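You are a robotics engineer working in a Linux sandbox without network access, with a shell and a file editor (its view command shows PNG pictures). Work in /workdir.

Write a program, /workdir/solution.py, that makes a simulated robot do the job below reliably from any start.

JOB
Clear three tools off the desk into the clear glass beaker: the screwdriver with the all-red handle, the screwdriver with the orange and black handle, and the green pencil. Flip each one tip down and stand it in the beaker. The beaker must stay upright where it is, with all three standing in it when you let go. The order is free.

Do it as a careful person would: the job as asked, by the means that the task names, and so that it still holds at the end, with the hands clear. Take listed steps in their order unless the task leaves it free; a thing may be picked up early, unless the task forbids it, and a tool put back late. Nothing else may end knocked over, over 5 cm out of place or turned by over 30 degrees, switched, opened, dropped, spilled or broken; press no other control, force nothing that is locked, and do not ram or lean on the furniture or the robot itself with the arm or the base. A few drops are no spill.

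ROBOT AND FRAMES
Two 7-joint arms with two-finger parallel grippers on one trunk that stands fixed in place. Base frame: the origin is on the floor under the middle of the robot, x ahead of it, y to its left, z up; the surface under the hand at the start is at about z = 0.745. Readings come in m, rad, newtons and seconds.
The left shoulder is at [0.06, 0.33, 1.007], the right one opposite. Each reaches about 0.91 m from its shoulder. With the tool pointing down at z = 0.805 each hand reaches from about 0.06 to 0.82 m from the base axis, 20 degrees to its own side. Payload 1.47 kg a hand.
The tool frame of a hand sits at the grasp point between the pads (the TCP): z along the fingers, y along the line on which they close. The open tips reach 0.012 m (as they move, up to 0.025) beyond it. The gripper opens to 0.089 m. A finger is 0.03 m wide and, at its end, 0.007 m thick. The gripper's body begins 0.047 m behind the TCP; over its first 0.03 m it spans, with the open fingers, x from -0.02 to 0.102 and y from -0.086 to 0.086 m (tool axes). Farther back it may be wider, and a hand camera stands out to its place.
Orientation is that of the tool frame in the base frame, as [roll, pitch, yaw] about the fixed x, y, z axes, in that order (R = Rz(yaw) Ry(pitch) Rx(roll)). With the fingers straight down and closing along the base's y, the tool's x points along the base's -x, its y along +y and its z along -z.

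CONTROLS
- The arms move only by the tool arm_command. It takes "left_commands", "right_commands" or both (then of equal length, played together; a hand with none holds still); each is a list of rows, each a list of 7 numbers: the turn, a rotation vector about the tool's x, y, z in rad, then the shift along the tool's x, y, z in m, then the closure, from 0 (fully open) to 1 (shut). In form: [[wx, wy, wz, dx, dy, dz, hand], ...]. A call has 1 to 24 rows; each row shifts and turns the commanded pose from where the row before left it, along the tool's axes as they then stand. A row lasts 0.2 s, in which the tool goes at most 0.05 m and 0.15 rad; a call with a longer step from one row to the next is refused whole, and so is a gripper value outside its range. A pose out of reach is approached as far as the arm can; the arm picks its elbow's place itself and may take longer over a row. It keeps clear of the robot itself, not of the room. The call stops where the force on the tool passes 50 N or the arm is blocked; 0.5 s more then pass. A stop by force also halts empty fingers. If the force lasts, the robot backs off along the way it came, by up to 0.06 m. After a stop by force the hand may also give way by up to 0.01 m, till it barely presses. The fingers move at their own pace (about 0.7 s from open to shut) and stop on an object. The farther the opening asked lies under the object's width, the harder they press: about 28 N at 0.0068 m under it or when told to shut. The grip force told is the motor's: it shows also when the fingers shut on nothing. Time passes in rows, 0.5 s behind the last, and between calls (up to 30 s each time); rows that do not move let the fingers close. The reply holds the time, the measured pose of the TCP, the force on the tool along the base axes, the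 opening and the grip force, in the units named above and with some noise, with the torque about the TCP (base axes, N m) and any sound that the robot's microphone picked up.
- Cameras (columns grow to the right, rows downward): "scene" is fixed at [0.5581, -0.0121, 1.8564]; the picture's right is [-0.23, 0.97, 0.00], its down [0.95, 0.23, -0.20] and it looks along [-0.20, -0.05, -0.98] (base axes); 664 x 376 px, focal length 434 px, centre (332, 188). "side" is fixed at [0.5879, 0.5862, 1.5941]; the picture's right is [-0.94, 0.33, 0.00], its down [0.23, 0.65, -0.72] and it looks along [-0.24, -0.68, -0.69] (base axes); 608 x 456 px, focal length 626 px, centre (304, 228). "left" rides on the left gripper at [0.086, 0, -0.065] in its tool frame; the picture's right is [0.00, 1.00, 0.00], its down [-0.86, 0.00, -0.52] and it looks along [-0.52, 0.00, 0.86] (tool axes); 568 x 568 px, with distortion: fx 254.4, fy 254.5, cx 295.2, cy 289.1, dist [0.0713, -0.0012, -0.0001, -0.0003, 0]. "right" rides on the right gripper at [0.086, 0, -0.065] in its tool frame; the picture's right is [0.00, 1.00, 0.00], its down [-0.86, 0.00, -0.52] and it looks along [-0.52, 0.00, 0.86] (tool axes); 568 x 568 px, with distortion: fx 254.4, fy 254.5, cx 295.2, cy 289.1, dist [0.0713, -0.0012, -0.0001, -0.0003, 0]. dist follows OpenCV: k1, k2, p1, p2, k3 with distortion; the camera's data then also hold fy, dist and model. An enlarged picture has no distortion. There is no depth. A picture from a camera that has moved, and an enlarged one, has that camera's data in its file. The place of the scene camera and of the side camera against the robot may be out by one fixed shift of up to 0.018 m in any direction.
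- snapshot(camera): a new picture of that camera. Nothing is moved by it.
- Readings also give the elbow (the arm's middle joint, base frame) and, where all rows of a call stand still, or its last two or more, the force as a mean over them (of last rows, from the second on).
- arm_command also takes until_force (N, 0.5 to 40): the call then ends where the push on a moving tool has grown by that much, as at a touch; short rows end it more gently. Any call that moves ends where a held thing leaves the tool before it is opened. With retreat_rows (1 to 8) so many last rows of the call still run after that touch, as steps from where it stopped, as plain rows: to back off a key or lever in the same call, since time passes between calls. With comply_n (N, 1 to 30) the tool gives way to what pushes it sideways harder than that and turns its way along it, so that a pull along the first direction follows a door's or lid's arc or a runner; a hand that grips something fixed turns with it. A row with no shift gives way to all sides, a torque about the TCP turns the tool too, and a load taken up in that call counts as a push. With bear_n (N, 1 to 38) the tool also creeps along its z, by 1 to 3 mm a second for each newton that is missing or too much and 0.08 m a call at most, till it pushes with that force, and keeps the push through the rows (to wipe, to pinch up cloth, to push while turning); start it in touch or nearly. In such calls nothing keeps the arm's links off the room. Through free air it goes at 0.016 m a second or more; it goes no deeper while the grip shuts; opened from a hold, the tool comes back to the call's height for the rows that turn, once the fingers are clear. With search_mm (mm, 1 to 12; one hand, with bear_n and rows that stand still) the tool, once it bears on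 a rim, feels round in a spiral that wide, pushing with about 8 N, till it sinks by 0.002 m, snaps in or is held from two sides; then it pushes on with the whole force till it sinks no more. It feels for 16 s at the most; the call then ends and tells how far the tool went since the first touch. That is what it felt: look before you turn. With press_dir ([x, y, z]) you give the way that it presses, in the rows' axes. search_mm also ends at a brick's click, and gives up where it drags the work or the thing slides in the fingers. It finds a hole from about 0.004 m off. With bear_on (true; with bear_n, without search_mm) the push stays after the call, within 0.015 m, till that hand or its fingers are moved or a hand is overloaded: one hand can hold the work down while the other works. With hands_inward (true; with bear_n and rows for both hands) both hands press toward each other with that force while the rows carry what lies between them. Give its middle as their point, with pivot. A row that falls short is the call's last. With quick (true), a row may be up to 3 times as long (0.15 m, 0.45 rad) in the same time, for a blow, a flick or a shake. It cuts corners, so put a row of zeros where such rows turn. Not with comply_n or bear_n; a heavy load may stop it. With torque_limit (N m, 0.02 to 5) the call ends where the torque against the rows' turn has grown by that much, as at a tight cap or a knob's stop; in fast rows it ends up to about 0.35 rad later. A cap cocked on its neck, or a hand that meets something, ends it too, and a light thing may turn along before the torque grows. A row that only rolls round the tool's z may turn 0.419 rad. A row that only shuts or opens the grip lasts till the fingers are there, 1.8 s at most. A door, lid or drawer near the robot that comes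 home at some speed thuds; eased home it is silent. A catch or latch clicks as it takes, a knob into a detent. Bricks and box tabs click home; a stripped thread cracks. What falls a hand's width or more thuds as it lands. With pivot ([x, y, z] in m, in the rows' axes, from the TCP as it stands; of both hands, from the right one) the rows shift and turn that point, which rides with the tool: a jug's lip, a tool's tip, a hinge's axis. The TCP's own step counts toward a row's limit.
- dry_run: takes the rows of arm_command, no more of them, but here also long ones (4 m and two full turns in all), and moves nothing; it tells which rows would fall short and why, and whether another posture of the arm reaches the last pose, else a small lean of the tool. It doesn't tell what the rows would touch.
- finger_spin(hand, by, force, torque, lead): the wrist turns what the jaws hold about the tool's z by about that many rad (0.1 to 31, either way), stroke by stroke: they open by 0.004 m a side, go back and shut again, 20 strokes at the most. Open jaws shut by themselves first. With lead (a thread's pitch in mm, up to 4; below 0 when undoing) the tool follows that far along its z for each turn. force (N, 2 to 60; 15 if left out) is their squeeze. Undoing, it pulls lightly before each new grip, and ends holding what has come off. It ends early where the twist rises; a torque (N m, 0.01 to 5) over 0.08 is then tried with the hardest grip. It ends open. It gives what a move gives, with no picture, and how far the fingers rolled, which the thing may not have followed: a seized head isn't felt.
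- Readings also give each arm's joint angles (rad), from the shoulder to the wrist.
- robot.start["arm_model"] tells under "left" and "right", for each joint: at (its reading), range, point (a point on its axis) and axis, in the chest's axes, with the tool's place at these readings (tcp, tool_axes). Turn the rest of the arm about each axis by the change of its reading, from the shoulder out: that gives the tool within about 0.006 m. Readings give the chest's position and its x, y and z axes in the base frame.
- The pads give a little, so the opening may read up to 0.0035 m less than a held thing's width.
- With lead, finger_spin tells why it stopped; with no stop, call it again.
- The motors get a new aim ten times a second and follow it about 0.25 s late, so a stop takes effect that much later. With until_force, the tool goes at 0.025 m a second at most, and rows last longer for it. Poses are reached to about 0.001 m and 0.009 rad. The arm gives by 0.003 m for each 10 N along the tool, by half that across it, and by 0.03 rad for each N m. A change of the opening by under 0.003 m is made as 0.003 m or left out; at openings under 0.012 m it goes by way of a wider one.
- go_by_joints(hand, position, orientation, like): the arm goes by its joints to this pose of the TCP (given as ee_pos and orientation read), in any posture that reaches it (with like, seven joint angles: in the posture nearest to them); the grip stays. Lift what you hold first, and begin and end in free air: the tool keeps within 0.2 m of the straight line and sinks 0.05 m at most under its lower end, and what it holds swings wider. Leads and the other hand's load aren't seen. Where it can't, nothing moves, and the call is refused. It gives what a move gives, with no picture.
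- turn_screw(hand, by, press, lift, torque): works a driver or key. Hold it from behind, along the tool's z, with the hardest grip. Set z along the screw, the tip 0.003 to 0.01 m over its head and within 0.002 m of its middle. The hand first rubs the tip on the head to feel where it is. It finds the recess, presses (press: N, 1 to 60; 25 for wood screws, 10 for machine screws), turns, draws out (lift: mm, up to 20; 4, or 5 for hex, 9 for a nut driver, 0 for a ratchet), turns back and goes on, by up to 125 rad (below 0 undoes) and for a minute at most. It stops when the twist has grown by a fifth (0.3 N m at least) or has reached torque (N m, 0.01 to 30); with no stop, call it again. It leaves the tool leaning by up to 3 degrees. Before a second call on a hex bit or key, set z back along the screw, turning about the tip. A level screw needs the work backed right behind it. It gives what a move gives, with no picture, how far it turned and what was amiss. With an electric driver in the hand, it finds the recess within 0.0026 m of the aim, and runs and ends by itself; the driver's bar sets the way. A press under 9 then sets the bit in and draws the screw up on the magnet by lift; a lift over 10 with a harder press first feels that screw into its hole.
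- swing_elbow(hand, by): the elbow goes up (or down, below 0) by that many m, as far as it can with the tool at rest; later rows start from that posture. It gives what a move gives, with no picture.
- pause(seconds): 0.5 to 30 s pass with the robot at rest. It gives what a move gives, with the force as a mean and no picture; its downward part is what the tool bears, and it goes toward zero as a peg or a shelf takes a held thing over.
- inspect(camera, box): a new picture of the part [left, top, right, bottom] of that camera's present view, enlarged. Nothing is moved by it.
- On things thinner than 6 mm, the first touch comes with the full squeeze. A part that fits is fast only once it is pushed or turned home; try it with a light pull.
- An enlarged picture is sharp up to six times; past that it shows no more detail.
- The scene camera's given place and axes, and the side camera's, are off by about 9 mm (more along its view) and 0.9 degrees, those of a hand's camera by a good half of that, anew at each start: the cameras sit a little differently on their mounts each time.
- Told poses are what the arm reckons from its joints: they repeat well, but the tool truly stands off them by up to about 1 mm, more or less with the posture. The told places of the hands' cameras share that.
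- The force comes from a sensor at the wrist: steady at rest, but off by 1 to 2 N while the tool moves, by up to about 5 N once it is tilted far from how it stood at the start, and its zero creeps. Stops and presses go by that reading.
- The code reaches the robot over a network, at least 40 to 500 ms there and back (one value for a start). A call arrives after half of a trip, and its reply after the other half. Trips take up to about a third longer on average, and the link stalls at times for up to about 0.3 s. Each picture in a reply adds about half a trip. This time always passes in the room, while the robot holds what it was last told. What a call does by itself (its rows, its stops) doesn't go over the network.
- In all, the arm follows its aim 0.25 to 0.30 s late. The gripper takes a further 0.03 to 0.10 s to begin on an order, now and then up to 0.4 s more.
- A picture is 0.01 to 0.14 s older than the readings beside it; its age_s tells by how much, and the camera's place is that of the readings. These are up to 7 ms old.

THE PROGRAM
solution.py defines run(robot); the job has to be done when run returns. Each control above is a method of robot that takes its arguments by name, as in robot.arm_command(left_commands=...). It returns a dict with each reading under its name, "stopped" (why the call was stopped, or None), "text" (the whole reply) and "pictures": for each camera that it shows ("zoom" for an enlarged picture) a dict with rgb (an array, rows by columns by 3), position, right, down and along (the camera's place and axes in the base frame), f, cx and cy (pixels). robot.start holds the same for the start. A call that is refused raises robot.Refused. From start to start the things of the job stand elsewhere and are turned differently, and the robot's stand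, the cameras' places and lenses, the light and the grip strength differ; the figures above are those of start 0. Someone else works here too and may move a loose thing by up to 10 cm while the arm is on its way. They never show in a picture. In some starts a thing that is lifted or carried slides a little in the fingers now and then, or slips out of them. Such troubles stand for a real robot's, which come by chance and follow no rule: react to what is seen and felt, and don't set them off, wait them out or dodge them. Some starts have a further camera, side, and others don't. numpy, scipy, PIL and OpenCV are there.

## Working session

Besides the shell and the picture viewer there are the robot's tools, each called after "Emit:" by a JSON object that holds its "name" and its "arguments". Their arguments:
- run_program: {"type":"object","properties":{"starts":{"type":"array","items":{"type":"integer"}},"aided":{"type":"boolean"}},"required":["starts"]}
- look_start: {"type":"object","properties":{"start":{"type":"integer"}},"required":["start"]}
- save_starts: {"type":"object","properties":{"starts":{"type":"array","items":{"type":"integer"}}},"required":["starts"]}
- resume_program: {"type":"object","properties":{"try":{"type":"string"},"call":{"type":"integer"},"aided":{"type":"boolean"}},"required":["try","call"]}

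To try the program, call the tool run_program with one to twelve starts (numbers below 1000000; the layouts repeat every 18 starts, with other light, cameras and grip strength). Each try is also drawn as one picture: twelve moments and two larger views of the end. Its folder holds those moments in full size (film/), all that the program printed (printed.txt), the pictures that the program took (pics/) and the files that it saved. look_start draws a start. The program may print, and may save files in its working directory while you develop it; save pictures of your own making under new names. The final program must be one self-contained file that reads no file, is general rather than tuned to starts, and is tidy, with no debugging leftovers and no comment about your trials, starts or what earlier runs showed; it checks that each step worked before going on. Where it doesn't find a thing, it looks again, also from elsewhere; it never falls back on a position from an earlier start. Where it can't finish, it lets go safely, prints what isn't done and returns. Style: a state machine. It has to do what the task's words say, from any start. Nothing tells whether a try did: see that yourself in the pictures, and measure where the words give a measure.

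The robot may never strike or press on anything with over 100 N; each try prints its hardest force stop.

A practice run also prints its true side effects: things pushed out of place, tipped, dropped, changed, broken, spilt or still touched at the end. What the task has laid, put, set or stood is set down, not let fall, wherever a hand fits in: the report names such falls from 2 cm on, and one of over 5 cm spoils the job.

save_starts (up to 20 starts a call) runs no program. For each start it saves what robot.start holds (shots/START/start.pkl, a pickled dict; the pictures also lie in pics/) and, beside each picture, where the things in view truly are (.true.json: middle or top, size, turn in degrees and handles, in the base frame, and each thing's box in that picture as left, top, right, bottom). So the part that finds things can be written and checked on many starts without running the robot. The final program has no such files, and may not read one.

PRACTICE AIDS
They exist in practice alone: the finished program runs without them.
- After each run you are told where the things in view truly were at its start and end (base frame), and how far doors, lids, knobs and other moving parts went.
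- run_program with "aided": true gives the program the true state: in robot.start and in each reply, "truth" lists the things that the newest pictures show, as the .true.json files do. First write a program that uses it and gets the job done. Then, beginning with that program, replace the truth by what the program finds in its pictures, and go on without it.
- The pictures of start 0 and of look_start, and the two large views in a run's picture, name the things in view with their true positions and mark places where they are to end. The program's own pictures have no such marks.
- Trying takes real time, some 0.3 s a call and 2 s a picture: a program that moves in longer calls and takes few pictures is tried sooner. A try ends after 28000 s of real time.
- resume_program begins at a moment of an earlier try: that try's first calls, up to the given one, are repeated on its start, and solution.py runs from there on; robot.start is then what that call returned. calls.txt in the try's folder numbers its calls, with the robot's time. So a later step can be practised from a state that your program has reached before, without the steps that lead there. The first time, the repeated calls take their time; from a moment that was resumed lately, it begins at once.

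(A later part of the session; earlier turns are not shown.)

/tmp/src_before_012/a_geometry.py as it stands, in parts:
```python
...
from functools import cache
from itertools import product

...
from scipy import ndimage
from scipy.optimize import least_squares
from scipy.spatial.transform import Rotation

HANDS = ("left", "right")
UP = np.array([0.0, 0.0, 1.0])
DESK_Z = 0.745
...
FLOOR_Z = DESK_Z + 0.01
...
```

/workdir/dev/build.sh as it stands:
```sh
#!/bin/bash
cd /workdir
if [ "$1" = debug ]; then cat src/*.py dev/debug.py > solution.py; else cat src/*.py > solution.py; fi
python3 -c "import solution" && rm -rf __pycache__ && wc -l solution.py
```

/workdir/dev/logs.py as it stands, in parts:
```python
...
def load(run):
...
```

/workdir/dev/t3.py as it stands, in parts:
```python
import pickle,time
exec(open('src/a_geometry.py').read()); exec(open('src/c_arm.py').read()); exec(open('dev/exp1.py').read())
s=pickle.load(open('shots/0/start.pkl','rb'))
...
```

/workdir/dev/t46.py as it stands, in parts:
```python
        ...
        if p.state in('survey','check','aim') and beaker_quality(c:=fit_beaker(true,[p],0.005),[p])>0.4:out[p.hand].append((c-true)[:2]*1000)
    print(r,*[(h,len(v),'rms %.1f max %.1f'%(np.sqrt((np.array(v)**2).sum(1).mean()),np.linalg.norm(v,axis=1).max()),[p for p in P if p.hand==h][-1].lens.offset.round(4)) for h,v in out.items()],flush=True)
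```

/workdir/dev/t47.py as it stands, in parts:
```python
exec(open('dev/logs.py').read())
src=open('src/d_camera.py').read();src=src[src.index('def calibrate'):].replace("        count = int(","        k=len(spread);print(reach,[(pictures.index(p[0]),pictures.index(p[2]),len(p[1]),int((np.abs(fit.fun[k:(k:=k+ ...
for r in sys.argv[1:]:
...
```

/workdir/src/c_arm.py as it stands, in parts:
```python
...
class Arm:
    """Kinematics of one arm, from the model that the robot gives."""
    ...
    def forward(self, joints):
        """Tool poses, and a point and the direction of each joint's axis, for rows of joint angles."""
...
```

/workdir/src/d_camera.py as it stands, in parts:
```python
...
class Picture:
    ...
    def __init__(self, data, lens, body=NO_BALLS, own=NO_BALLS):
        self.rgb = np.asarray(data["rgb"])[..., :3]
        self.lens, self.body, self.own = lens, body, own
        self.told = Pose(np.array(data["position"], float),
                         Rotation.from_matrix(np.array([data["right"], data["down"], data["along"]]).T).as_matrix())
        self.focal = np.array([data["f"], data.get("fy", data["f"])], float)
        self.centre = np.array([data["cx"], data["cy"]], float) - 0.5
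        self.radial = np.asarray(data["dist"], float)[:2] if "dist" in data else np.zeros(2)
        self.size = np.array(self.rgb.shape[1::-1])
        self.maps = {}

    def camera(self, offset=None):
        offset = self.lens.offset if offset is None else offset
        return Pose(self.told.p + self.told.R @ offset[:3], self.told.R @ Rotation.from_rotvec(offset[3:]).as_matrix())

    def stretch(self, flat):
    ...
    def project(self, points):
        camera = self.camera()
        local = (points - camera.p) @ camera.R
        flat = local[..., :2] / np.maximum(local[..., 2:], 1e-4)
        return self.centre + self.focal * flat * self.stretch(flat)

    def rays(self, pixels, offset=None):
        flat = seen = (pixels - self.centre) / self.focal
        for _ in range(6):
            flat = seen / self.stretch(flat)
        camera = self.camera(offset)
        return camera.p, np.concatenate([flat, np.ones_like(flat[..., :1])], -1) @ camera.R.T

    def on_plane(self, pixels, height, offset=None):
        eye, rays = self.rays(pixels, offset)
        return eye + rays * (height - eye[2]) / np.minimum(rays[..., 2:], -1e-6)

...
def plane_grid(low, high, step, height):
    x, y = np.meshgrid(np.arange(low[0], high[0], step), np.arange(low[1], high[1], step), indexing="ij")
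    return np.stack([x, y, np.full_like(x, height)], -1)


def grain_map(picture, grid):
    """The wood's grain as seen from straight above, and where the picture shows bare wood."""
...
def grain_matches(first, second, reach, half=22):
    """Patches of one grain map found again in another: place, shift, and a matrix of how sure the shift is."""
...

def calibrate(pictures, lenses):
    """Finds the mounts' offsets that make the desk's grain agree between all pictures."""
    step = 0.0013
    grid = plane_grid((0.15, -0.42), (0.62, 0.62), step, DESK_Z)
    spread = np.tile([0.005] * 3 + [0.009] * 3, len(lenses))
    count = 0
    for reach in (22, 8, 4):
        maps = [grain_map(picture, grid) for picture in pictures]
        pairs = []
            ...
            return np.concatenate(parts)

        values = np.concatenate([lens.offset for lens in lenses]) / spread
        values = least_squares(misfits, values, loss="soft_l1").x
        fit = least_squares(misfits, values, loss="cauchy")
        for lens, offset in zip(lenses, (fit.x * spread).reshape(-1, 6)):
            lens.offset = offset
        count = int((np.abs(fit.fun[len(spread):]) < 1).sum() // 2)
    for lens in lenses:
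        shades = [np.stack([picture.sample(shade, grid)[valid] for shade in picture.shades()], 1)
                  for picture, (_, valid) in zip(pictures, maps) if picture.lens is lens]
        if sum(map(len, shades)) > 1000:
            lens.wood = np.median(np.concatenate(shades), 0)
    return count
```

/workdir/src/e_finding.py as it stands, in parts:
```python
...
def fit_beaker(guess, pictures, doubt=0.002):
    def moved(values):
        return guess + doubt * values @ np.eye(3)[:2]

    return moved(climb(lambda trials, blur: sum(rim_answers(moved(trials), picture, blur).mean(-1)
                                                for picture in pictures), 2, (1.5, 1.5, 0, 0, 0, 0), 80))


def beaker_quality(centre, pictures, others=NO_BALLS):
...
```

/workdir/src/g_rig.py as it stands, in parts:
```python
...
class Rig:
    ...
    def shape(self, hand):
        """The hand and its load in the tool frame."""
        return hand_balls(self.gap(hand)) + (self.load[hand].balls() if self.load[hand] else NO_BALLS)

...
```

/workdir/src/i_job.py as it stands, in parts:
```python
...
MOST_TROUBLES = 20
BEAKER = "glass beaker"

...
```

```bash
cd /workdir && cat > dev/t49.py <<'EOF'
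exec(open('dev/logs.py').read())
np.set_printoptions(precision=2,suppress=True,linewidth=200)
for run in sys.argv[1:]:
  print('==',run)
  P=load(run);S=P[:6];L=[S[0].lens,S[3].lens]
  for l in L:l.offset=np.zeros(6)
  step=0.0013;grid=plane_grid((0.15,-0.42),(0.62,0.62),step,DESK_Z)
  maps=[grain_map(p,grid) for p in S];pairs=[]
  for a,first in enumerate(S):
    for b,second in enumerate(S[:a]):
        found=grain_matches(maps[a],maps[b],22)
        if found:
            here=np.array([grid[pl] for pl,_,_ in found]);sh=np.array([[*s,0] for _,s,_ in found])
            pairs.append((a,b,first.project(here),second.project(here+step*sh),np.array([s for _,_,s in found])))
  F=[p.focal.copy() for p in S];C=[p.centre.copy() for p in S];K=[p.radial.copy() for p in S]
  print([(p.focal,p.centre,p.radial) for p in S[::3]])
  sp=np.array([0.005]*3+[0.009]*3)
  def res(v,use):
    off=v[:12].reshape(2,6)*sp;e=v[12:]*use
    z=DESK_Z+0.005*e[0]
    for i,p in enumerate(S):
        k=i//3;p.focal=F[i]*(1+0.01*e[1+k]);p.centre=C[i]+3*e[3+2*k:5+2*k];p.radial=K[i]+[0.01*e[7+k],0]
    out=[]
    for a,b,h,t,s in pairs:
        d=S[a].on_plane(h,z,off[a//3])-S[b].on_plane(t,z,off[b//3]);out.append((s@d[:,:2,None]).ravel()/(0.25*step))
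    return np.concatenate(out)
  for name,idx in (('none',[]),('z',[0]),('f',[1,2]),('c',[3,4,5,6]),('k',[7,8]),('all',range(9))):
    use=np.zeros(9);use[list(idx)]=1;v=np.zeros(21)
    for loss in ('soft_l1','cauchy'):
        fit=least_squares(lambda v:np.concatenate([0.5*v,res(v,use)]),v,loss=loss);v=fit.x
    r=res(v,use);print(name,round(fit.cost),len(r)//2,int((np.abs(r).reshape(-1,2).max(1)<1).sum()),v[:12],v[12:][list(idx)])
EOF
python3 dev/t49.py 022_start107 020_start106 020_start110
```

```text
== 022_start107
[(array([254.4, 254.5]), array([294.7, 288.6]), array([ 0.07, -0.  ])), (array([254.4, 254.5]), array([294.7, 288.6]), array([ 0.07, -0.  ]))]
none 866 970 277 [-1.08  0.57 -1.71  1.47 -0.14  1.51 -0.04 -0.57  0.81  0.63 -0.5   1.46] []
z 773 970 277 [-0.65  1.3  -4.04  1.75 -0.09  1.23 -0.23  0.44 -1.37  1.49 -0.47  1.22] [1.56]
f 862 970 281 [-0.98  0.45 -0.37  1.33 -0.23  1.46  0.01 -0.54  0.37  0.68 -0.56  1.44] [-1.64  0.6 ]
c 720 970 417 [ 3.45  0.36 -1.74  2.5  -0.66  0.68  0.79 -0.88  0.27  0.14 -0.41  0.95] [ 3.39 -1.36  0.91  0.17]
k 850 970 282 [-0.82  0.64 -1.98  1.53 -0.39  1.41 -0.1  -0.64  0.88  0.54 -0.44  1.43] [ 1.35 -0.36]
all 629 970 400 [ 1.89  3.18 -2.91  2.07 -0.49  1.12  1.35 -0.2   0.16  0.58 -0.31  1.09] [ 1.41 -1.56 -1.5   2.11  1.63  1.69  0.17  1.22 -0.59]
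== 020_start106
[(array([254.4, 254.5]), array([294.7, 288.6]), array([ 0.07, -0.  ])), (array([254.4, 254.5]), array([294.7, 288.6]), array([ 0.07, -0.  ]))]
none 478 1439 1171 [ 0.27 -0.06 -1.31 -0.22 -1.12  0.41  0.16  0.34 -0.69  0.67  0.38 -0.87] []
z 478 1439 1169 [ 0.27 -0.04 -1.34 -0.21 -1.12  0.41  0.16  0.36 -0.72  0.69  0.38 -0.87] [0.03]
f 473 1439 1176 [ 0.28 -0.08 -1.06 -0.25 -1.13  0.41  0.19  0.37 -1.09  0.71  0.35 -0.87] [-0.32  0.51]
c 434 1439 1197 [ 1.06  0.51 -1.36 -0.21 -1.06  0.46  0.46 -0.01 -0.63  0.76  0.28 -0.84] [ 0.86  0.57  0.23 -0.44]
k 473 1439 1178 [ 0.28 -0.03 -1.33 -0.19 -1.13  0.42  0.19  0.38 -0.79  0.73  0.35 -0.88] [0.1  0.31]
all 422 1439 1196 [ 1.08  0.23 -0.76 -0.11 -1.05  0.45  0.42  0.19 -1.18  0.81  0.24 -0.88] [-0.01 -0.69  0.59  0.88  0.2   0.15 -0.27  0.17  0.25]
== 020_start110
[(array([254.4, 254.5]), array([294.7, 288.6]), array([ 0.07, -0.  ])), (array([254.4, 254.5]), array([294.7, 288.6]), array([ 0.07, -0.  ]))]
none 309 1352 1189 [ 0.59 -0.39 -1.49  0.81  0.11 -1.14 -0.08 -0.15 -1.68  0.63  0.99 -0.28] []
z 301 1352 1192 [ 0.59 -0.49 -1.3   0.73  0.09 -1.16 -0.08 -0.25 -1.51  0.55  1.   -0.27] [-0.15]
f 302 1352 1189 [ 0.57 -0.4  -1.51  0.8   0.14 -1.14 -0.05 -0.12 -2.16  0.66  0.94 -0.28] [0.01 0.63]
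c 293 1352 1192 [ 0.16 -0.69 -1.47  0.76  0.07 -1.16  0.1  -0.24 -1.7   0.56  1.01 -0.28] [-0.47 -0.26  0.2  -0.04]
k 308 1352 1191 [ 0.59 -0.38 -1.51  0.82  0.12 -1.14 -0.1  -0.15 -1.64  0.62  1.   -0.28] [ 0.09 -0.1 ]
all 279 1352 1199 [ 0.11 -0.89 -1.27  0.77  0.07 -1.19  0.05 -0.29 -2.01  0.54  0.98 -0.28] [-0.15 -0.09  0.65 -0.51 -0.44  0.12 -0.04  0.29 -0.07]
```

```bash
cd /workdir && cat > dev/t50.py <<'EOF'
exec(open('dev/logs.py').read())
np.set_printoptions(precision=1,suppress=True,linewidth=200)
start=pickle.load(open(glob.glob('shots/*/start.pkl')[0],'rb'));arms={h:Arm(start,h) for h in HANDS}
for run in sys.argv[1:]:
  print('==',run)
  P=load(run);S=P[:6];L=[S[0].lens,S[3].lens]
  for l in L:l.offset=np.zeros(6)
  step=0.0013;grid=plane_grid((0.15,-0.42),(0.62,0.62),step,DESK_Z)
  maps=[grain_map(p,grid) for p in S];pairs=[]
  for a,first in enumerate(S):
    for b,second in enumerate(S[:a]):
        found=grain_matches(maps[a],maps[b],22)
        if found:
            here=np.array([grid[pl] for pl,_,_ in found]);sh=np.array([[*s,0] for _,s,_ in found])
            pairs.append((a,b,first.project(here),second.project(here+step*sh),np.array([s for _,_,s in found])))
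  sp=np.array([0.005]*3+[0.009]*3)
  def jac(p):
    tool,pts,axes=arms[p.hand].forward(p.hands[p.hand][3][None]);c=p.told
    return np.c_[np.cross(axes[0],c.p-pts[0])@c.R,axes[0]@c.R]
  def res(off):
    out=[]
    for a,b,h,t,s in pairs:
        d=S[a].on_plane(h,DESK_Z,off[a])-S[b].on_plane(t,DESK_Z,off[b]);out.append((s@d[:,:2,None]).ravel()/(0.25*step))
    return np.concatenate(out)
  true=np.array(P[0].T['glass beaker']['centre'])*[1,1,0]+FLOOR_Z*UP
  V=[p for p in P if p.state in('survey','check','aim')];J={id(p):jac(p) for p in P}
  base=lambda v,p:(v[:12].reshape(2,6)*sp)[HANDS.index(p.hand)]
  own=lambda v,p:v[12:].reshape(6,6)[S.index(p)]*np.array([0.0007]*3+[0.002]*3) if p in S else 0
  for name,n,f,w in (('lens',12,base,0.5),('each',48,lambda v,p:base(v,p)+own(v,p),0.5),('each2',48,lambda v,p:base(v,p)+own(v,p),2),('joint',26,lambda v,p:base(v,p)+0.0015*v[12:].reshape(2,7)[HANDS.index(p.hand)]@J[id(p)],0.5)):
    v=np.zeros(n)
    for loss in ('soft_l1','cauchy'):
        def m(v):
            r=res([f(v,p) for p in S]);rr=np.sign(r)*np.sqrt(2*(np.sqrt(1+r*r)-1) if loss=='soft_l1' else np.log1p(r*r));return np.concatenate([w*v,rr])
        fit=least_squares(m,v,max_nfev=30);v=fit.x
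    r=res([f(v,p) for p in S]);out={h:[] for h in HANDS}
    for p in V:
        p.lens.offset=f(v,p)
        if beaker_quality(c:=fit_beaker(true,[p],0.005),[p])>0.4:out[p.hand].append((c-true)[:2]*1000)
    print(name,round(fit.cost),len(r)//2,int((np.abs(r).reshape(-1,2).max(1)<1).sum()),v[:12],v[12:] if name=='joint' else '',*[(h,len(e),'rms %.1f max %.1f'%(np.sqrt((np.array(e)**2).sum(1).mean()),np.linalg.norm(e,axis=1).max())) for h,e in out.items()],flush=True)
EOF
python3 dev/t50.py 020_start107 020_start106 020_start110 020_start104
```

```text
== 020_start107
lens 888 948 209 [-0.6  0.6 -2.   1.3 -0.8  1.3 -0.1 -0.8  0.4  0.4 -0.4  1.3]  ('left', 7, 'rms 5.1 max 7.1') ('right', 12, 'rms 1.9 max 2.6')
each 127 948 868 [-0.1  0.3 -1.3  0.9 -0.3  0.5 -0.3 -1.   0.9  0.3 -0.   0.3]  ('left', 7, 'rms 2.2 max 4.1') ('right', 12, 'rms 1.2 max 2.1')
each2 166 948 865 [ 0.1  0.5 -1.7  1.  -0.5  0.6 -0.2 -1.   0.6  0.2 -0.2  0.4]  ('left', 7, 'rms 2.1 max 3.7') ('right', 12, 'rms 1.2 max 1.7')
joint 155 948 867 [ 0.2  0.4 -2.1  0.5 -0.7  1.2 -0.3 -1.1  0.3  0.2 -0.1 -0.2] [-6.7 -1.3  3.   4.   5.3 -2.  -0.3  0.6  0.7 -2.1  0.4 -1.  -2.  -0.1] ('left', 7, 'rms 2.8 max 4.6') ('right', 12, 'rms 1.9 max 2.7')
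== 020_start106
lens 478 1439 1172 [ 0.3 -0.1 -1.3 -0.2 -1.1  0.4  0.2  0.3 -0.7  0.7  0.4 -0.9]  ('left', 8, 'rms 1.9 max 3.9') ('right', 8, 'rms 1.8 max 2.6')
each 371 1439 1222 [ 0.2 -0.3 -0.9 -0.4 -0.8  0.4  0.3  0.4 -0.3  0.8  0.1 -0.9]  ('left', 8, 'rms 2.5 max 4.4') ('right', 9, 'rms 2.1 max 3.4')
each2 388 1439 1218 [ 0.2 -0.2 -1.2 -0.4 -0.9  0.4  0.3  0.4 -0.6  0.8  0.2 -1. ]  ('left', 8, 'rms 2.0 max 3.8') ('right', 8, 'rms 1.6 max 2.4')
joint 391 1439 1213 [ 0.3 -0.  -1.6 -0.3 -1.   0.6  0.3  0.5 -0.9  0.8  0.2 -0.8] [-3.1 -1.1  2.   3.5  1.1 -2.  -0.3  0.9 -0.9  1.2  1.4 -0.4 -1.  -0.1] ('left', 8, 'rms 2.4 max 4.1') ('right', 8, 'rms 1.8 max 2.5')
== 020_start110
lens 309 1352 1189 [ 0.6 -0.4 -1.5  0.8  0.1 -1.1 -0.1 -0.1 -1.7  0.6  1.  -0.3]  ('left', 6, 'rms 1.3 max 2.1') ('right', 4, 'rms 0.4 max 0.6')
each 229 1352 1231 [ 0.5 -0.6 -1.2  0.6  0.2 -1.2 -0.1 -0.1 -1.4  0.7  0.9 -0.3]  ('left', 6, 'rms 1.4 max 2.1') ('right', 4, 'rms 0.5 max 0.8')
each2 249 1352 1228 [ 0.5 -0.5 -1.4  0.7  0.1 -1.1 -0.  -0.1 -1.6  0.7  0.9 -0.1]  ('left', 6, 'rms 1.2 max 1.8') ('right', 4, 'rms 0.4 max 0.6')
joint 237 1352 1226 [ 0.6 -0.4 -1.4  0.8  0.  -1.3  0.  -0.1 -1.7  0.7  0.9  0.1] [-2.  -0.1  2.6 -1.3 -0.1  1.9  0.2  2.7 -0.4 -0.5  0.6 -0.6 -0.5 -0.1] ('left', 6, 'rms 1.2 max 2.1') ('right', 4, 'rms 0.6 max 0.9')
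== 020_start104
lens 233 1224 1111 [-0.4  0.1 -1.6 -1.  -0.8  1.1 -0.5 -1.1  0.2 -0.2 -0.4 -0.3]  ('left', 8, 'rms 1.5 max 2.1') ('right', 10, 'rms 1.6 max 2.5')
each 149 1224 1140 [-0.3  0.2 -1.4 -0.8 -0.6  0.7 -0.5 -1.1  0.3 -0.2 -0.4 -0.7]  ('left', 8, 'rms 1.6 max 2.2') ('right', 10, 'rms 1.5 max 2.2')
each2 167 1224 1137 [-0.3  0.2 -1.5 -0.8 -0.7  0.8 -0.5 -1.   0.2 -0.2 -0.3 -0.6]  ('left', 8, 'rms 1.4 max 1.7') ('right', 10, 'rms 1.6 max 2.6')
joint 155 1224 1141 [-0.3  0.3 -1.9 -0.9 -0.8  0.7 -0.6 -1.1 -0.  -0.3 -0.3 -0.7] [ 0.   0.   0.8  2.4  0.2 -1.2 -0.1 -1.5 -0.5  1.   1.5  0.5 -0.7 -0.1] ('left', 8, 'rms 1.0 max 1.4') ('right', 10, 'rms 1.0 max 1.7')
```

```bash
cd /workdir && cp -r src dev/src_020 && python3 - <<'EOF'
p='src/d_camera.py';s=open(p).read()
s=s.replace('''        self.size = np.array(self.rgb.shape[1::-1])
        self.maps = {}

    def camera(self, offset=None):
        offset = self.lens.offset if offset is None else offset
''','''        self.size = np.array(self.rgb.shape[1::-1])
        self.offset = np.zeros(6)    # by which the arm stood off its reading, where that is known
        self.maps = {}

    def camera(self):
        offset = self.lens.offset + self.offset
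''')
s=s.replace('def rays(self, pixels, offset=None):','def rays(self, pixels):').replace('camera = self.camera(offset)','camera = self.camera()')
s=s.replace('''    def on_plane(self, pixels, height, offset=None):
        eye, rays = self.rays(pixels, offset)''','''    def on_plane(self, pixels, height):
        eye, rays = self.rays(pixels)''')
a=s.index('def calibrate');b=s.index('    for lens in lenses:\n        shades')
s=s[:a]+'''def drifts(picture, places):
    """How the places on the desk that the picture shows move with each part of its camera's offset."""
    camera = picture.camera()
    rays = (places - camera.p)[:, None]
    moves = np.concatenate(np.broadcast_arrays(camera.R.T, np.cross(camera.R.T, rays)), 1)
    return np.swapaxes(moves - rays * moves[..., 2:] / rays[..., 2:], 1, 2)[:, :2]


def calibrate(pictures, lenses):
    """Finds the offsets of the mounts, and the smaller ones of each picture, that make the desk's grain agree.

    Returns how many patches of it agree then.
    """
    step, count = 0.0013, 0
    grid = plane_grid((0.15, -0.42), (0.62, 0.62), step, DESK_Z)
    parts = [*lenses, *pictures]
    spread = np.repeat([[0.005, 0.009]] * len(lenses) + [[0.0007, 0.002]] * len(pictures), 3)
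    for reach in (22, 8, 4):
        maps = [grain_map(picture, grid) for picture in pictures]
        slopes, shifts = [], []
        for (first, one), (second, another) in combinations(zip(pictures, maps), 2):
            for place, shift, sure in grain_matches(one, another, reach):
                slope = np.zeros((2, len(parts), 6))
                for picture, sign in ((first, 1), (second, -1)):
                    drift = sign * drifts(picture, grid[place][None])[0] / step
                    slope[:, [parts.index(picture.lens), parts.index(picture)]] += drift[:, None]
                slopes += list(4 * sure @ slope.reshape(2, -1))
                shifts += list(4 * sure @ shift)
        if not slopes:
            break
        slopes, offsets = np.array(slopes), np.concatenate([part.offset for part in parts])
        shifts = shifts + slopes @ offsets
        for power in [0.5] * 15 + [1.0] * 15:
            weighted = slopes.T * (1 + (slopes @ offsets - shifts) ** 2) ** -power
            offsets = np.linalg.solve(weighted @ slopes + np.diag(4 / spread ** 2), weighted @ shifts)
        for part, offset in zip(parts, offsets.reshape(-1, 6)):
            part.offset = offset
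        count = int((np.abs(slopes @ offsets - shifts) < 1).sum() // 2)
'''+s[b:]
s=s.replace('''def drifts(picture, places):
    """How the places on the desk that the picture shows move with each part of its camera's offset."""
    camera = picture.camera()
    rays = (places - camera.p)[:, None]
    moves = np.concatenate(np.broadcast_arrays(camera.R.T, np.cross(camera.R.T, rays)), 1)
    return np.swapaxes(moves - rays * moves[..., 2:] / rays[..., 2:], 1, 2)[:, :2]
''','''def drift(camera, place):
    """How the place at which a ray meets the desk moves (x and y) with each part of the camera's offset."""
    ray = place - camera.p
    moves = np.concatenate([camera.R.T, np.cross(camera.R.T, ray)])
    return (moves - ray * moves[:, 2:] / ray[2]).T[:2]
''').replace('''                    drift = sign * drifts(picture, grid[place][None])[0] / step
                    slope[:, [parts.index(picture.lens), parts.index(picture)]] += drift[:, None]
''','''                    owners = [parts.index(picture.lens), parts.index(picture)]
                    slope[:, owners] += sign * drift(picture.camera(), grid[place])[:, None] / step
''')
open(p,'w').write(s)
p='src/a_geometry.py';s=open(p).read()
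s=s.replace('from itertools import product','from itertools import combinations, product').replace('from scipy.optimize import least_squares\n','')
open(p,'w').write(s)
EOF
grep -n "least_squares\|on_plane(.*,.*,.*)" src/*.py
cat > dev/t51.py <<'EOF'
exec(open('dev/logs.py').read())
np.set_printoptions(precision=1,suppress=True,linewidth=200)
tot={'old':[],'new':[]}
for run in sys.argv[1:]:
  P=load(run);S=P[:6];L=[S[0].lens,S[3].lens]
  true=np.array(P[0].T['glass beaker']['centre'])*[1,1,0]+FLOOR_Z*UP
  V=[p for p in P if p.state in('check','aim')];line=[run]
  for name in ('old','new'):
    if name=='new':
        for l in L:l.offset=np.zeros(6)
        t=time.time();line+=[calibrate(S,L),round(time.time()-t,1)]
    out={h:[] for h in HANDS}
    for p in V:
        if beaker_quality(c:=fit_beaker(true,[p],0.005),[p])>0.4:out[p.hand].append((c-true)[:2]*1000)
    line+=[name,*['rms %.1f max %.1f'%(np.sqrt((np.array(e)**2).sum(1).mean()),np.linalg.norm(e,axis=1).max()) for h,e in out.items() if e],'survey %.1f'%(1000*np.linalg.norm(fit_beaker(true,S,0.004)-true))]
    tot[name]+=[np.linalg.norm(e) for h in HANDS for e in out[h]]
  print(*line,flush=True)
for k,v in tot.items():print(k,np.sqrt(np.mean(np.square(v))),np.percentile(v,[50,90,99]))
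EOF
python3 dev/t51.py $(cd runs; ls -d 020_* 019_* 016_*)
```

```text
src/d_camera.py:60:    def on_plane(self, pixels, height):
016_start76 old rms 0.9 max 1.3 rms 2.4 max 3.1 survey 1.5 1576 6.1 new rms 0.8 max 1.5 rms 2.5 max 3.0 survey 1.8
016_start78 old rms 2.5 max 3.5 rms 1.8 max 2.1 survey 2.6 1242 5.5 new rms 1.9 max 3.0 rms 1.2 max 1.3 survey 1.0
016_start81 old rms 1.7 max 2.4 rms 1.8 max 2.0 survey 0.9 865 4.5 new rms 1.6 max 2.4 rms 1.3 max 1.5 survey 0.3
016_start83 old rms 1.3 max 1.4 rms 1.5 max 1.8 survey 0.9 1236 5.4 new rms 1.3 max 1.4 rms 1.4 max 1.9 survey 0.6
016_start87 old rms 2.5 max 3.3 rms 11.8 max 23.3 survey 0.5 1163 5.2 new rms 2.5 max 3.3 rms 11.6 max 22.9 survey 0.2
016_start90 old rms 1.7 max 2.0 rms 0.9 max 1.0 survey 0.5 1361 5.4 new rms 1.2 max 1.6 rms 0.6 max 0.9 survey 0.9
019_start100 old rms 1.8 max 2.4 rms 2.7 max 3.5 survey 2.2 1460 5.3 new rms 1.6 max 2.1 rms 2.5 max 3.3 survey 1.6
019_start91 old rms 0.5 max 0.8 rms 1.5 max 2.0 survey 0.4 1363 5.8 new rms 0.8 max 0.9 rms 1.4 max 2.2 survey 0.5
019_start92 old rms 1.0 max 1.3 rms 1.9 max 2.6 survey 1.3 1514 6.4 new rms 1.2 max 1.4 rms 2.2 max 2.7 survey 1.3
019_start93 old rms 0.8 max 1.4 rms 1.9 max 2.4 survey 1.5 1545 5.9 new rms 0.8 max 1.3 rms 1.3 max 2.0 survey 0.7
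019_start97 old rms 0.9 max 1.0 rms 1.7 max 2.3 survey 2.4 1691 6.3 new rms 1.0 max 1.2 rms 1.7 max 1.8 survey 1.2
019_start98 old rms 1.4 max 1.7 rms 2.2 max 2.8 survey 1.0 1017 4.7 new rms 1.4 max 1.8 rms 1.6 max 2.5 survey 0.6
020_start102 old rms 1.2 max 1.7 rms 2.7 max 2.7 survey 0.5 1379 5.5 new rms 1.0 max 1.2 rms 2.4 max 2.4 survey 0.8
020_start103 old rms 2.5 max 3.5 rms 1.9 max 2.2 survey 1.6 1452 6.4 new rms 2.2 max 3.0 rms 1.8 max 2.1 survey 1.4
020_start104 old rms 1.6 max 2.3 rms 1.8 max 2.4 survey 1.2 1340 5.8 new rms 1.4 max 1.6 rms 1.7 max 2.2 survey 0.7
020_start106 old rms 0.7 max 1.2 rms 2.0 max 2.6 survey 0.9 1397 6.3 new rms 0.9 max 1.5 rms 1.9 max 2.5 survey 1.7
020_start107 old rms 5.9 max 7.4 rms 1.7 max 2.4 survey 1.0 1020 5.1 new rms 2.4 max 3.5 rms 1.0 max 1.5 survey 1.5
020_start110 old rms 1.5 max 2.0 rms 0.4 max 0.4 survey 0.8 1422 5.6 new rms 1.2 max 1.5 rms 0.3 max 0.3 survey 0.4
old 2.641454319316704 [1.7 2.6 7.4]
new 2.3809343828064526 [1.4 2.5 3.4]
```

```bash
cd /workdir && awk 'length>120' src/*.py; dev/build.sh debug
```

```text
1944 solution.py
```

Emit:
{"name": "run_program", "arguments": {"starts": [107,112,114,117,119,121], "aided": true}}

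```text
start 107: the program ran to its end; ended at 359 s after 238 calls; force stops 0; side effects: none; picture: runs/023_start107/film.png
truly, at the start (base frame, m): insulated screwdriver middle [0.728, -0.185, 0.755], turned 103.0 degrees; glass beaker middle [0.411, -0.045, 0.8], turned 26.0 degrees; cross screwdriver middle [0.329, 0.3, 0.76], turned -123.0 degrees; pencil middle [0.308, -0.145, 0.749], turned 179.0 degrees; rectifier retainer middle [0.623, -0.338, 0.857], turned to -0.0 degrees (shut 0.0, open 14.0); speaker plug middle [0.528, 0.13, 0.752], turned -177.0 degrees; dummy load middle [0.608, 0.21, 0.781], turned -90.0 degrees; rectifier valve middle [0.637, -0.347, 0.833], turned -91.0 degrees; fuse cap middle [0.594, -0.45, 0.896], turned -91.0 degrees; left power valve retainer middle [0.622, -0.404, 0.857], turned to -0.0 degrees (shut 0.0, open 14.0); speaker lead middle [0.574, -0.015, 0.748]; power valve middle [0.636, -0.413, 0.831], turned -91.0 degrees; pine block middle [0.701, -0.315, 0.815], turned -94.0 degrees; amplifier plug middle [0.705, 0.322, 0.793], turned -90.0 degrees; amplifier power switch middle [0.589, -0.507, 0.886], turned to -18.0 degrees (shut -18.0, open 18.0); amplifier cord middle [0.661, -0.028, 0.768]
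truly, at the end (base frame, m): insulated screwdriver middle [0.402, -0.059, 0.843], turned 78.0 degrees; glass beaker middle [0.411, -0.045, 0.8], turned 26.0 degrees; cross screwdriver middle [0.402, -0.029, 0.847], turned -79.0 degrees; pencil middle [0.426, -0.046, 0.83], turned 161.0 degrees; amplifier standby switch middle [0.588, -0.534, 0.892], turned to 18.0 degrees (shut -18.0, open 18.0); amplifier power switch middle [0.589, -0.507, 0.886], turned to -18.0 degrees (shut -18.0, open 18.0); fuse cap middle [0.594, -0.45, 0.896], turned -91.0 degrees
truly, parts that move: rectifier retainer turns from 0 (shut) to 14 (open) degrees: -0 at the start, -0 to -0 on the way, -0 at the end; left power valve retainer turns from 0 (shut) to 14 (open) degrees: -0 at the start, -0 to -0 on the way, -0 at the end; amplifier power switch turns from -18 (shut) to 18 (open) degrees: -18 at the start, -18 to -18 on the way, -18 at the end; amplifier standby switch turns from -18 (shut) to 18 (open) degrees: 18 at the start, 18 to 18 on the way, 18 at the end; right power valve retainer turns from 0 (shut) to 14 (open) degrees: -0 at the start, -0 to -0 on the way, -0 at the end; bench outlet switch turns from -12 (shut) to 12 (open) degrees: -12 at the start, -12 to -12 on the way, -12 at the end; reverb knob turns from -140 (shut) to 140 (open) degrees: -50 at the start, -50 to -50 on the way, -50 at the end; bass knob turns from -140 (shut) to 140 (open) degrees: -50 at the start, -50 to -50 on the way, -50 at the end
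All three tools stand tip down in the beaker.

start 112: the program ran to its end; ended at 513 s after 302 calls; force stops 0; side effects: none; picture: runs/023_start112/film.png
truly, at the start (base frame, m): insulated screwdriver middle [0.678, -0.185, 0.755], turned 103.0 degrees; glass beaker middle [0.414, -0.23, 0.8], turned 135.0 degrees; cross screwdriver middle [0.393, 0.023, 0.76], turned -119.0 degrees; pencil middle [0.235, -0.147, 0.749], turned 48.0 degrees; speaker plug middle [0.478, 0.13, 0.752], turned -177.0 degrees; speaker lead middle [0.524, -0.015, 0.748]; dummy load middle [0.558, 0.21, 0.781], turned -90.0 degrees; amplifier cord middle [0.611, -0.028, 0.768]; fuse cap middle [0.544, -0.45, 0.896], turned -91.0 degrees; note pad middle [0.738, 0.022, 0.857], turned -121.0 degrees; rectifier valve middle [0.587, -0.347, 0.833], turned -91.0 degrees
truly, at the end (base frame, m): insulated screwdriver middle [0.412, -0.246, 0.842], turned -80.0 degrees; glass beaker middle [0.414, -0.23, 0.8], turned 135.0 degrees; cross screwdriver middle [0.41, -0.212, 0.847], turned -88.0 degrees; pencil middle [0.429, -0.226, 0.83], turned 173.0 degrees; amplifier standby switch middle [0.538, -0.534, 0.892], turned to 18.0 degrees (shut -18.0, open 18.0); amplifier power switch middle [0.539, -0.507, 0.886], turned to -18.0 degrees (shut -18.0, open 18.0); fuse cap middle [0.544, -0.45, 0.896], turned -91.0 degrees; right power valve retainer middle [0.57, -0.474, 0.857], turned to -0.0 degrees (shut 0.0, open 14.0); spare preamp valve middle [0.535, 0.545, 0.798], turned -90.0 degrees; spare rectifier valve middle [0.53, 0.66, 0.815], turned -90.0 degrees; valve shield middle [0.582, -0.567, 0.836], turned -91.0 degrees; power valve middle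 [0.584, -0.483, 0.831], turned -91.0 degrees; valve shield middle [0.581, -0.613, 0.836], turned -91.0 degrees; power valve middle [0.586, -0.413, 0.831], turned -91.0 degrees; valve rack middle [0.515, 0.6, 0.756], turned -90.0 degrees; spare power valve middle [0.53, 0.72, 0.817], turned -90.0 degrees
truly, parts that move: amplifier standby switch turns from -18 (shut) to 18 (open) degrees: 18 at the start, 18 to 18 on the way, 18 at the end; amplifier power switch turns from -18 (shut) to 18 (open) degrees: -18 at the start, -18 to -18 on the way, -18 at the end; bench outlet switch turns from -12 (shut) to 12 (open) degrees: -12 at the start, -12 to -12 on the way, -12 at the end; test button slides from 0 (shut) to 2 (open) mm: -0 at the start, -0 to -0 on the way, -0 at the end; reverb knob turns from -140 (shut) to 140 (open) degrees: -50 at the start, -50 to -50 on the way, -50 at the end; rectifier retainer turns from 0 (shut) to 14 (open) degrees: -0 at the start, -0 to -0 on the way, -0 at the end; left power valve retainer turns from 0 (shut) to 14 (open) degrees: -0 at the start, -0 to -0 on the way, -0 at the end; bass knob turns from -140 (shut) to 140 (open) degrees: -50 at the start, -50 to -50 on the way, -50 at the end
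lift: the left hand did not get through (stopped in row 5 (left hand): the held thing left the tool; the commanded pose is now the measured one)
The green pencil has slipped out of the fingers.
All three tools stand tip down in the beaker.

start 114: the program ran to its end; ended at 486 s after 238 calls; force stops 0; side effects: none; picture: runs/023_start114/film.png
truly, at the start (base frame, m): insulated screwdriver middle [0.678, -0.235, 0.755], turned 103.0 degrees; glass beaker middle [0.396, 0.131, 0.8], turned -20.0 degrees; cross screwdriver middle [0.279, -0.001, 0.76], turned 94.0 degrees; pencil middle [0.302, -0.233, 0.749], turned 163.0 degrees; rectifier retainer middle [0.573, -0.388, 0.857], turned to -0.0 degrees (shut 0.0, open 14.0); rectifier valve middle [0.587, -0.397, 0.833], turned -91.0 degrees; fuse cap middle [0.544, -0.5, 0.896], turned -91.0 degrees; left power valve retainer middle [0.572, -0.454, 0.857], turned to -0.0 degrees (shut 0.0, open 14.0); power valve middle [0.586, -0.463, 0.831], turned -91.0 degrees; pine block middle [0.651, -0.365, 0.815], turned -94.0 degrees; speaker lead middle [0.524, -0.065, 0.748]; amplifier power switch middle [0.539, -0.557, 0.886], turned to -18.0 degrees (shut -18.0, open 18.0); right power valve retainer middle [0.57, -0.524, 0.857], turned to -0.0 degrees (shut 0.0, open 14.0); amplifier cord middle [0.611, -0.078, 0.768]; amplifier standby switch middle [0.538, -0.584, 0.892], turned to 18.0 degrees (shut -18.0, open 18.0); speaker plug middle [0.478, 0.08, 0.752], turned -177.0 degrees
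truly, at the end (base frame, m): insulated screwdriver middle [0.41, 0.139, 0.843], turned -159.0 degrees; glass beaker middle [0.396, 0.131, 0.8], turned -20.0 degrees; cross screwdriver middle [0.377, 0.123, 0.847], turned -4.0 degrees; pencil middle [0.41, 0.126, 0.83], turned 163.0 degrees; fuse cap middle [0.544, -0.5, 0.896], turned -91.0 degrees; amplifier standby switch middle [0.538, -0.584, 0.892], turned to 18.0 degrees (shut -18.0, open 18.0); amplifier power switch middle [0.539, -0.557, 0.886], turned to -18.0 degrees (shut -18.0, open 18.0); right power valve retainer middle [0.57, -0.524, 0.857], turned to -0.0 degrees (shut 0.0, open 14.0); glass fuse middle [0.487, 0.51, 0.779], turned -90.0 degrees; blackened fuse middle [0.487, 0.465, 0.779], turned -90.0 degrees; left power valve retainer middle [0.572, -0.454, 0.857], turned to -0.0 degrees (shut 0.0, open 14.0); spare preamp valve middle [0.535, 0.495, 0.798], turned -90.0 degrees; power valve middle [0.584, -0.533, 0.831], turned -91.0 degrees; power valve middle [0.586, -0.463, 0.831], turned -91.0 degrees; valve shield middle [0.582, -0.617, 0.836], turned -91.0 degrees; valve rack middle [0.515, 0.55, 0.756], turned -90.0 degrees
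truly, parts that move: rectifier retainer turns from 0 (shut) to 14 (open) degrees: -0 at the start, -0 to -0 on the way, -0 at the end; left power valve retainer turns from 0 (shut) to 14 (open) degrees: -0 at the start, -0 to -0 on the way, -0 at the end; amplifier power switch turns from -18 (shut) to 18 (open) degrees: -18 at the start, -18 to -18 on the way, -18 at the end; right power valve retainer turns from 0 (shut) to 14 (open) degrees: -0 at the start, -0 to -0 on the way, -0 at the end; amplifier standby switch turns from -18 (shut) to 18 (open) degrees: 18 at the start, 18 to 18 on the way, 18 at the end; bench outlet switch turns from -12 (shut) to 12 (open) degrees: -12 at the start, -12 to -12 on the way, -12 at the end; reverb knob turns from -140 (shut) to 140 (open) degrees: -50 at the start, -50 to -50 on the way, -50 at the end; test button slides from 0 (shut) to 2 (open) mm: -0 at the start, -0 to -0 on the way, -0 at the end
All three tools stand tip down in the beaker.

start 117: the program ran to its end; ended at 390 s after 227 calls; force stops 0; side effects: none; picture: runs/023_start117/film.png
truly, at the start (base frame, m): insulated screwdriver middle [0.678, -0.135, 0.755], turned 103.0 degrees; glass beaker middle [0.401, 0.097, 0.8], turned -46.0 degrees; cross screwdriver middle [0.263, 0.178, 0.76], turned 94.0 degrees; pencil middle [0.293, -0.164, 0.749], turned 6.0 degrees; speaker plug middle [0.478, 0.18, 0.752], turned -177.0 degrees; fuse cap middle [0.544, -0.4, 0.896], turned -91.0 degrees; speaker lead middle [0.524, 0.035, 0.748]; dummy load middle [0.558, 0.26, 0.781], turned -90.0 degrees; rectifier valve middle [0.587, -0.297, 0.833], turned -91.0 degrees; amplifier cord middle [0.611, 0.022, 0.768]
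truly, at the end (base frame, m): insulated screwdriver middle [0.395, 0.082, 0.843], turned -27.0 degrees; glass beaker middle [0.401, 0.097, 0.8], turned -46.0 degrees; cross screwdriver middle [0.393, 0.113, 0.847], turned -82.0 degrees; pencil middle [0.416, 0.1, 0.83], turned 172.0 degrees; amplifier standby switch middle [0.538, -0.484, 0.892], turned to 18.0 degrees (shut -18.0, open 18.0); amplifier power switch middle [0.539, -0.457, 0.886], turned to -18.0 degrees (shut -18.0, open 18.0); fuse cap middle [0.544, -0.4, 0.896], turned -91.0 degrees; spare preamp valve middle [0.535, 0.595, 0.798], turned -90.0 degrees; valve shield middle [0.582, -0.517, 0.836], turned -91.0 degrees; valve shield middle [0.581, -0.563, 0.836], turned -91.0 degrees; valve shield middle [0.58, -0.608, 0.836], turned -91.0 degrees; power valve middle [0.584, -0.433, 0.831], turned -91.0 degrees; spare rectifier valve middle [0.53, 0.71, 0.815], turned -90.0 degrees; amplifier chassis middle [0.636, -0.531, 0.858], turned -91.0 degrees; valve rack middle [0.515, 0.65, 0.756], turned -90.0 degrees; valve shield middle [0.578, -0.694, 0.836], turned -91.0 degrees
truly, parts that move: amplifier standby switch turns from -18 (shut) to 18 (open) degrees: 18 at the start, 18 to 18 on the way, 18 at the end; amplifier power switch turns from -18 (shut) to 18 (open) degrees: -18 at the start, -18 to -18 on the way, -18 at the end; bench outlet switch turns from -12 (shut) to 12 (open) degrees: -12 at the start, -12 to -12 on the way, -12 at the end; rectifier retainer turns from 0 (shut) to 14 (open) degrees: -0 at the start, -0 to -0 on the way, -0 at the end; left power valve retainer turns from 0 (shut) to 14 (open) degrees: -0 at the start, -0 to -0 on the way, -0 at the end; reverb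 knob turns from -140 (shut) to 140 (open) degrees: -50 at the start, -50 to -50 on the way, -50 at the end; bass knob turns from -140 (shut) to 140 (open) degrees: -50 at the start, -50 to -50 on the way, -50 at the end; desoldering station switch turns from -12 (shut) to 12 (open) degrees: -12 at the start, -12 to -12 on the way, -12 at the end
All three tools stand tip down in the beaker.

start 119: the program ran to its end; ended at 395 s after 229 calls; force stops 0; side effects: none; picture: runs/023_start119/film.png
truly, at the start (base frame, m): insulated screwdriver middle [0.678, -0.185, 0.755], turned 103.0 degrees; glass beaker middle [0.415, -0.004, 0.8], turned -76.0 degrees; cross screwdriver middle [0.374, 0.324, 0.76], turned 73.0 degrees; pencil middle [0.301, 0.033, 0.749], turned -58.0 degrees; amplifier standby switch middle [0.538, -0.534, 0.892], turned to 18.0 degrees (shut -18.0, open 18.0); amplifier power switch middle [0.539, -0.507, 0.886], turned to -18.0 degrees (shut -18.0, open 18.0); valve shield middle [0.58, -0.658, 0.836], turned -91.0 degrees; fuse cap middle [0.544, -0.45, 0.896], turned -91.0 degrees; valve shield middle [0.581, -0.613, 0.836], turned -91.0 degrees; amplifier chassis middle [0.636, -0.581, 0.858], turned -91.0 degrees; valve shield middle [0.582, -0.567, 0.836], turned -91.0 degrees; valve shield middle [0.578, -0.744, 0.836], turned -91.0 degrees; valve shield middle [0.577, -0.79, 0.836], turned -91.0 degrees; power valve middle [0.584, -0.483, 0.831], turned -91.0 degrees; valve shield middle [0.576, -0.836, 0.836], turned -91.0 degrees; power valve middle [0.586, -0.413, 0.831], turned -91.0 degrees
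truly, at the end (base frame, m): insulated screwdriver middle [0.417, -0.021, 0.843], turned -59.0 degrees; glass beaker middle [0.415, -0.004, 0.8], turned -76.0 degrees; cross screwdriver middle [0.406, 0.012, 0.847], turned -78.0 degrees; pencil middle [0.43, -0.001, 0.83], turned 173.0 degrees; amplifier standby switch middle [0.538, -0.534, 0.892], turned to 18.0 degrees (shut -18.0, open 18.0); amplifier power switch middle [0.539, -0.507, 0.886], turned to -18.0 degrees (shut -18.0, open 18.0); fuse cap middle [0.544, -0.45, 0.896], turned -91.0 degrees; spare preamp valve middle [0.535, 0.545, 0.798], turned -90.0 degrees; spare rectifier valve middle [0.53, 0.66, 0.815], turned -90.0 degrees; valve shield middle [0.582, -0.567, 0.836], turned -91.0 degrees; power valve middle [0.584, -0.483, 0.831], turned -91.0 degrees; valve shield middle [0.581, -0.613, 0.836], turned -91.0 degrees; valve rack middle [0.515, 0.6, 0.756], turned -90.0 degrees; power valve middle [0.586, -0.413, 0.831], turned -91.0 degrees; valve shield middle [0.58, -0.658, 0.836], turned -91.0 degrees; amplifier chassis middle [0.636, -0.581, 0.858], turned -91.0 degrees
truly, parts that move: amplifier standby switch turns from -18 (shut) to 18 (open) degrees: 18 at the start, 18 to 18 on the way, 18 at the end; amplifier power switch turns from -18 (shut) to 18 (open) degrees: -18 at the start, -18 to -18 on the way, -18 at the end; bench outlet switch turns from -12 (shut) to 12 (open) degrees: -12 at the start, -12 to -12 on the way, -12 at the end; reverb knob turns from -140 (shut) to 140 (open) degrees: -50 at the start, -50 to -50 on the way, -50 at the end; rectifier retainer turns from 0 (shut) to 14 (open) degrees: -0 at the start, -0 to -0 on the way, -0 at the end; left power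 valve retainer turns from 0 (shut) to 14 (open) degrees: -0 at the start, -0 to -0 on the way, -0 at the end; test button slides from 0 (shut) to 2 (open) mm: -0 at the start, -0 to -0 on the way, -0 at the end; desoldering gun trigger slides from 0 (shut) to 2 (open) mm: -0 at the start, -0 to -0 on the way, -0 at the end
All three tools stand tip down in the beaker.

start 121: the program ran to its end; ended at 404 s after 255 calls; force stops 0; side effects: none; picture: runs/023_start121/film.png
truly, at the start (base frame, m): insulated screwdriver middle [0.678, -0.185, 0.755], turned 103.0 degrees; glass beaker middle [0.327, 0.029, 0.8], turned -15.0 degrees; cross screwdriver middle [0.301, 0.21, 0.76], turned -56.0 degrees; pencil middle [0.314, -0.161, 0.749], turned 89.0 degrees; amplifier standby switch middle [0.538, -0.534, 0.892], turned to 18.0 degrees (shut -18.0, open 18.0); amplifier power switch middle [0.539, -0.507, 0.886], turned to -18.0 degrees (shut -18.0, open 18.0); fuse cap middle [0.544, -0.45, 0.896], turned -91.0 degrees; valve shield middle [0.581, -0.613, 0.836], turned -91.0 degrees; valve shield middle [0.58, -0.658, 0.836], turned -91.0 degrees; valve shield middle [0.582, -0.567, 0.836], turned -91.0 degrees; right power valve retainer middle [0.57, -0.474, 0.857], turned to -0.0 degrees (shut 0.0, open 14.0); speaker plug middle [0.478, 0.13, 0.752], turned -177.0 degrees; valve shield middle [0.578, -0.744, 0.836], turned -91.0 degrees; amplifier chassis middle [0.636, -0.581, 0.858], turned -91.0 degrees; dummy load middle [0.558, 0.21, 0.781], turned -90.0 degrees; power valve middle [0.584, -0.483, 0.831], turned -91.0 degrees
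truly, at the end (base frame, m): insulated screwdriver middle [0.333, 0.012, 0.844], turned -146.0 degrees; glass beaker middle [0.327, 0.029, 0.8], turned -14.0 degrees; cross screwdriver middle [0.34, 0.043, 0.847], turned -105.0 degrees; pencil middle [0.342, 0.035, 0.831], turned 178.0 degrees; amplifier standby switch middle [0.538, -0.534, 0.892], turned to 18.0 degrees (shut -18.0, open 18.0); amplifier power switch middle [0.539, -0.507, 0.886], turned to -18.0 degrees (shut -18.0, open 18.0); fuse cap middle [0.544, -0.45, 0.896], turned -91.0 degrees; right power valve retainer middle [0.57, -0.474, 0.857], turned to -0.0 degrees (shut 0.0, open 14.0); valve shield middle [0.582, -0.567, 0.836], turned -91.0 degrees; power valve middle [0.584, -0.483, 0.831], turned -91.0 degrees; valve shield middle [0.581, -0.613, 0.836], turned -91.0 degrees; valve rack middle [0.515, 0.6, 0.756], turned -90.0 degrees; power valve middle [0.586, -0.413, 0.831], turned -91.0 degrees; valve shield middle [0.58, -0.658, 0.836], turned -91.0 degrees; amplifier chassis middle [0.636, -0.581, 0.858], turned -91.0 degrees
truly, parts that move: amplifier standby switch turns from -18 (shut) to 18 (open) degrees: 18 at the start, 18 to 18 on the way, 18 at the end; amplifier power switch turns from -18 (shut) to 18 (open) degrees: -18 at the start, -18 to -18 on the way, -18 at the end; right power valve retainer turns from 0 (shut) to 14 (open) degrees: -0 at the start, -0 to -0 on the way, -0 at the end; rectifier retainer turns from 0 (shut) to 14 (open) degrees: -0 at the start, -0 to -0 on the way, -0 at the end; bench outlet switch turns from -12 (shut) to 12 (open) degrees: -12 at the start, -12 to -12 on the way, -12 at the end; reverb knob turns from -140 (shut) to 140 (open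) degrees: -50 at the start, -50 to -50 on the way, -50 at the end; bass knob turns from -140 (shut) to 140 (open) degrees: -50 at the start, -50 to -50 on the way, -50 at the end; left power valve retainer turns from 0 (shut) to 14 (open) degrees: -0 at the start, -0 to -0 on the way, -0 at the end
set_aside: the right arm was stopped on its way (stopped (right hand): the held thing left the tool; the commanded pose is now the measured one)
The red screwdriver has slipped out of the fingers.
All three tools stand tip down in the beaker.
```

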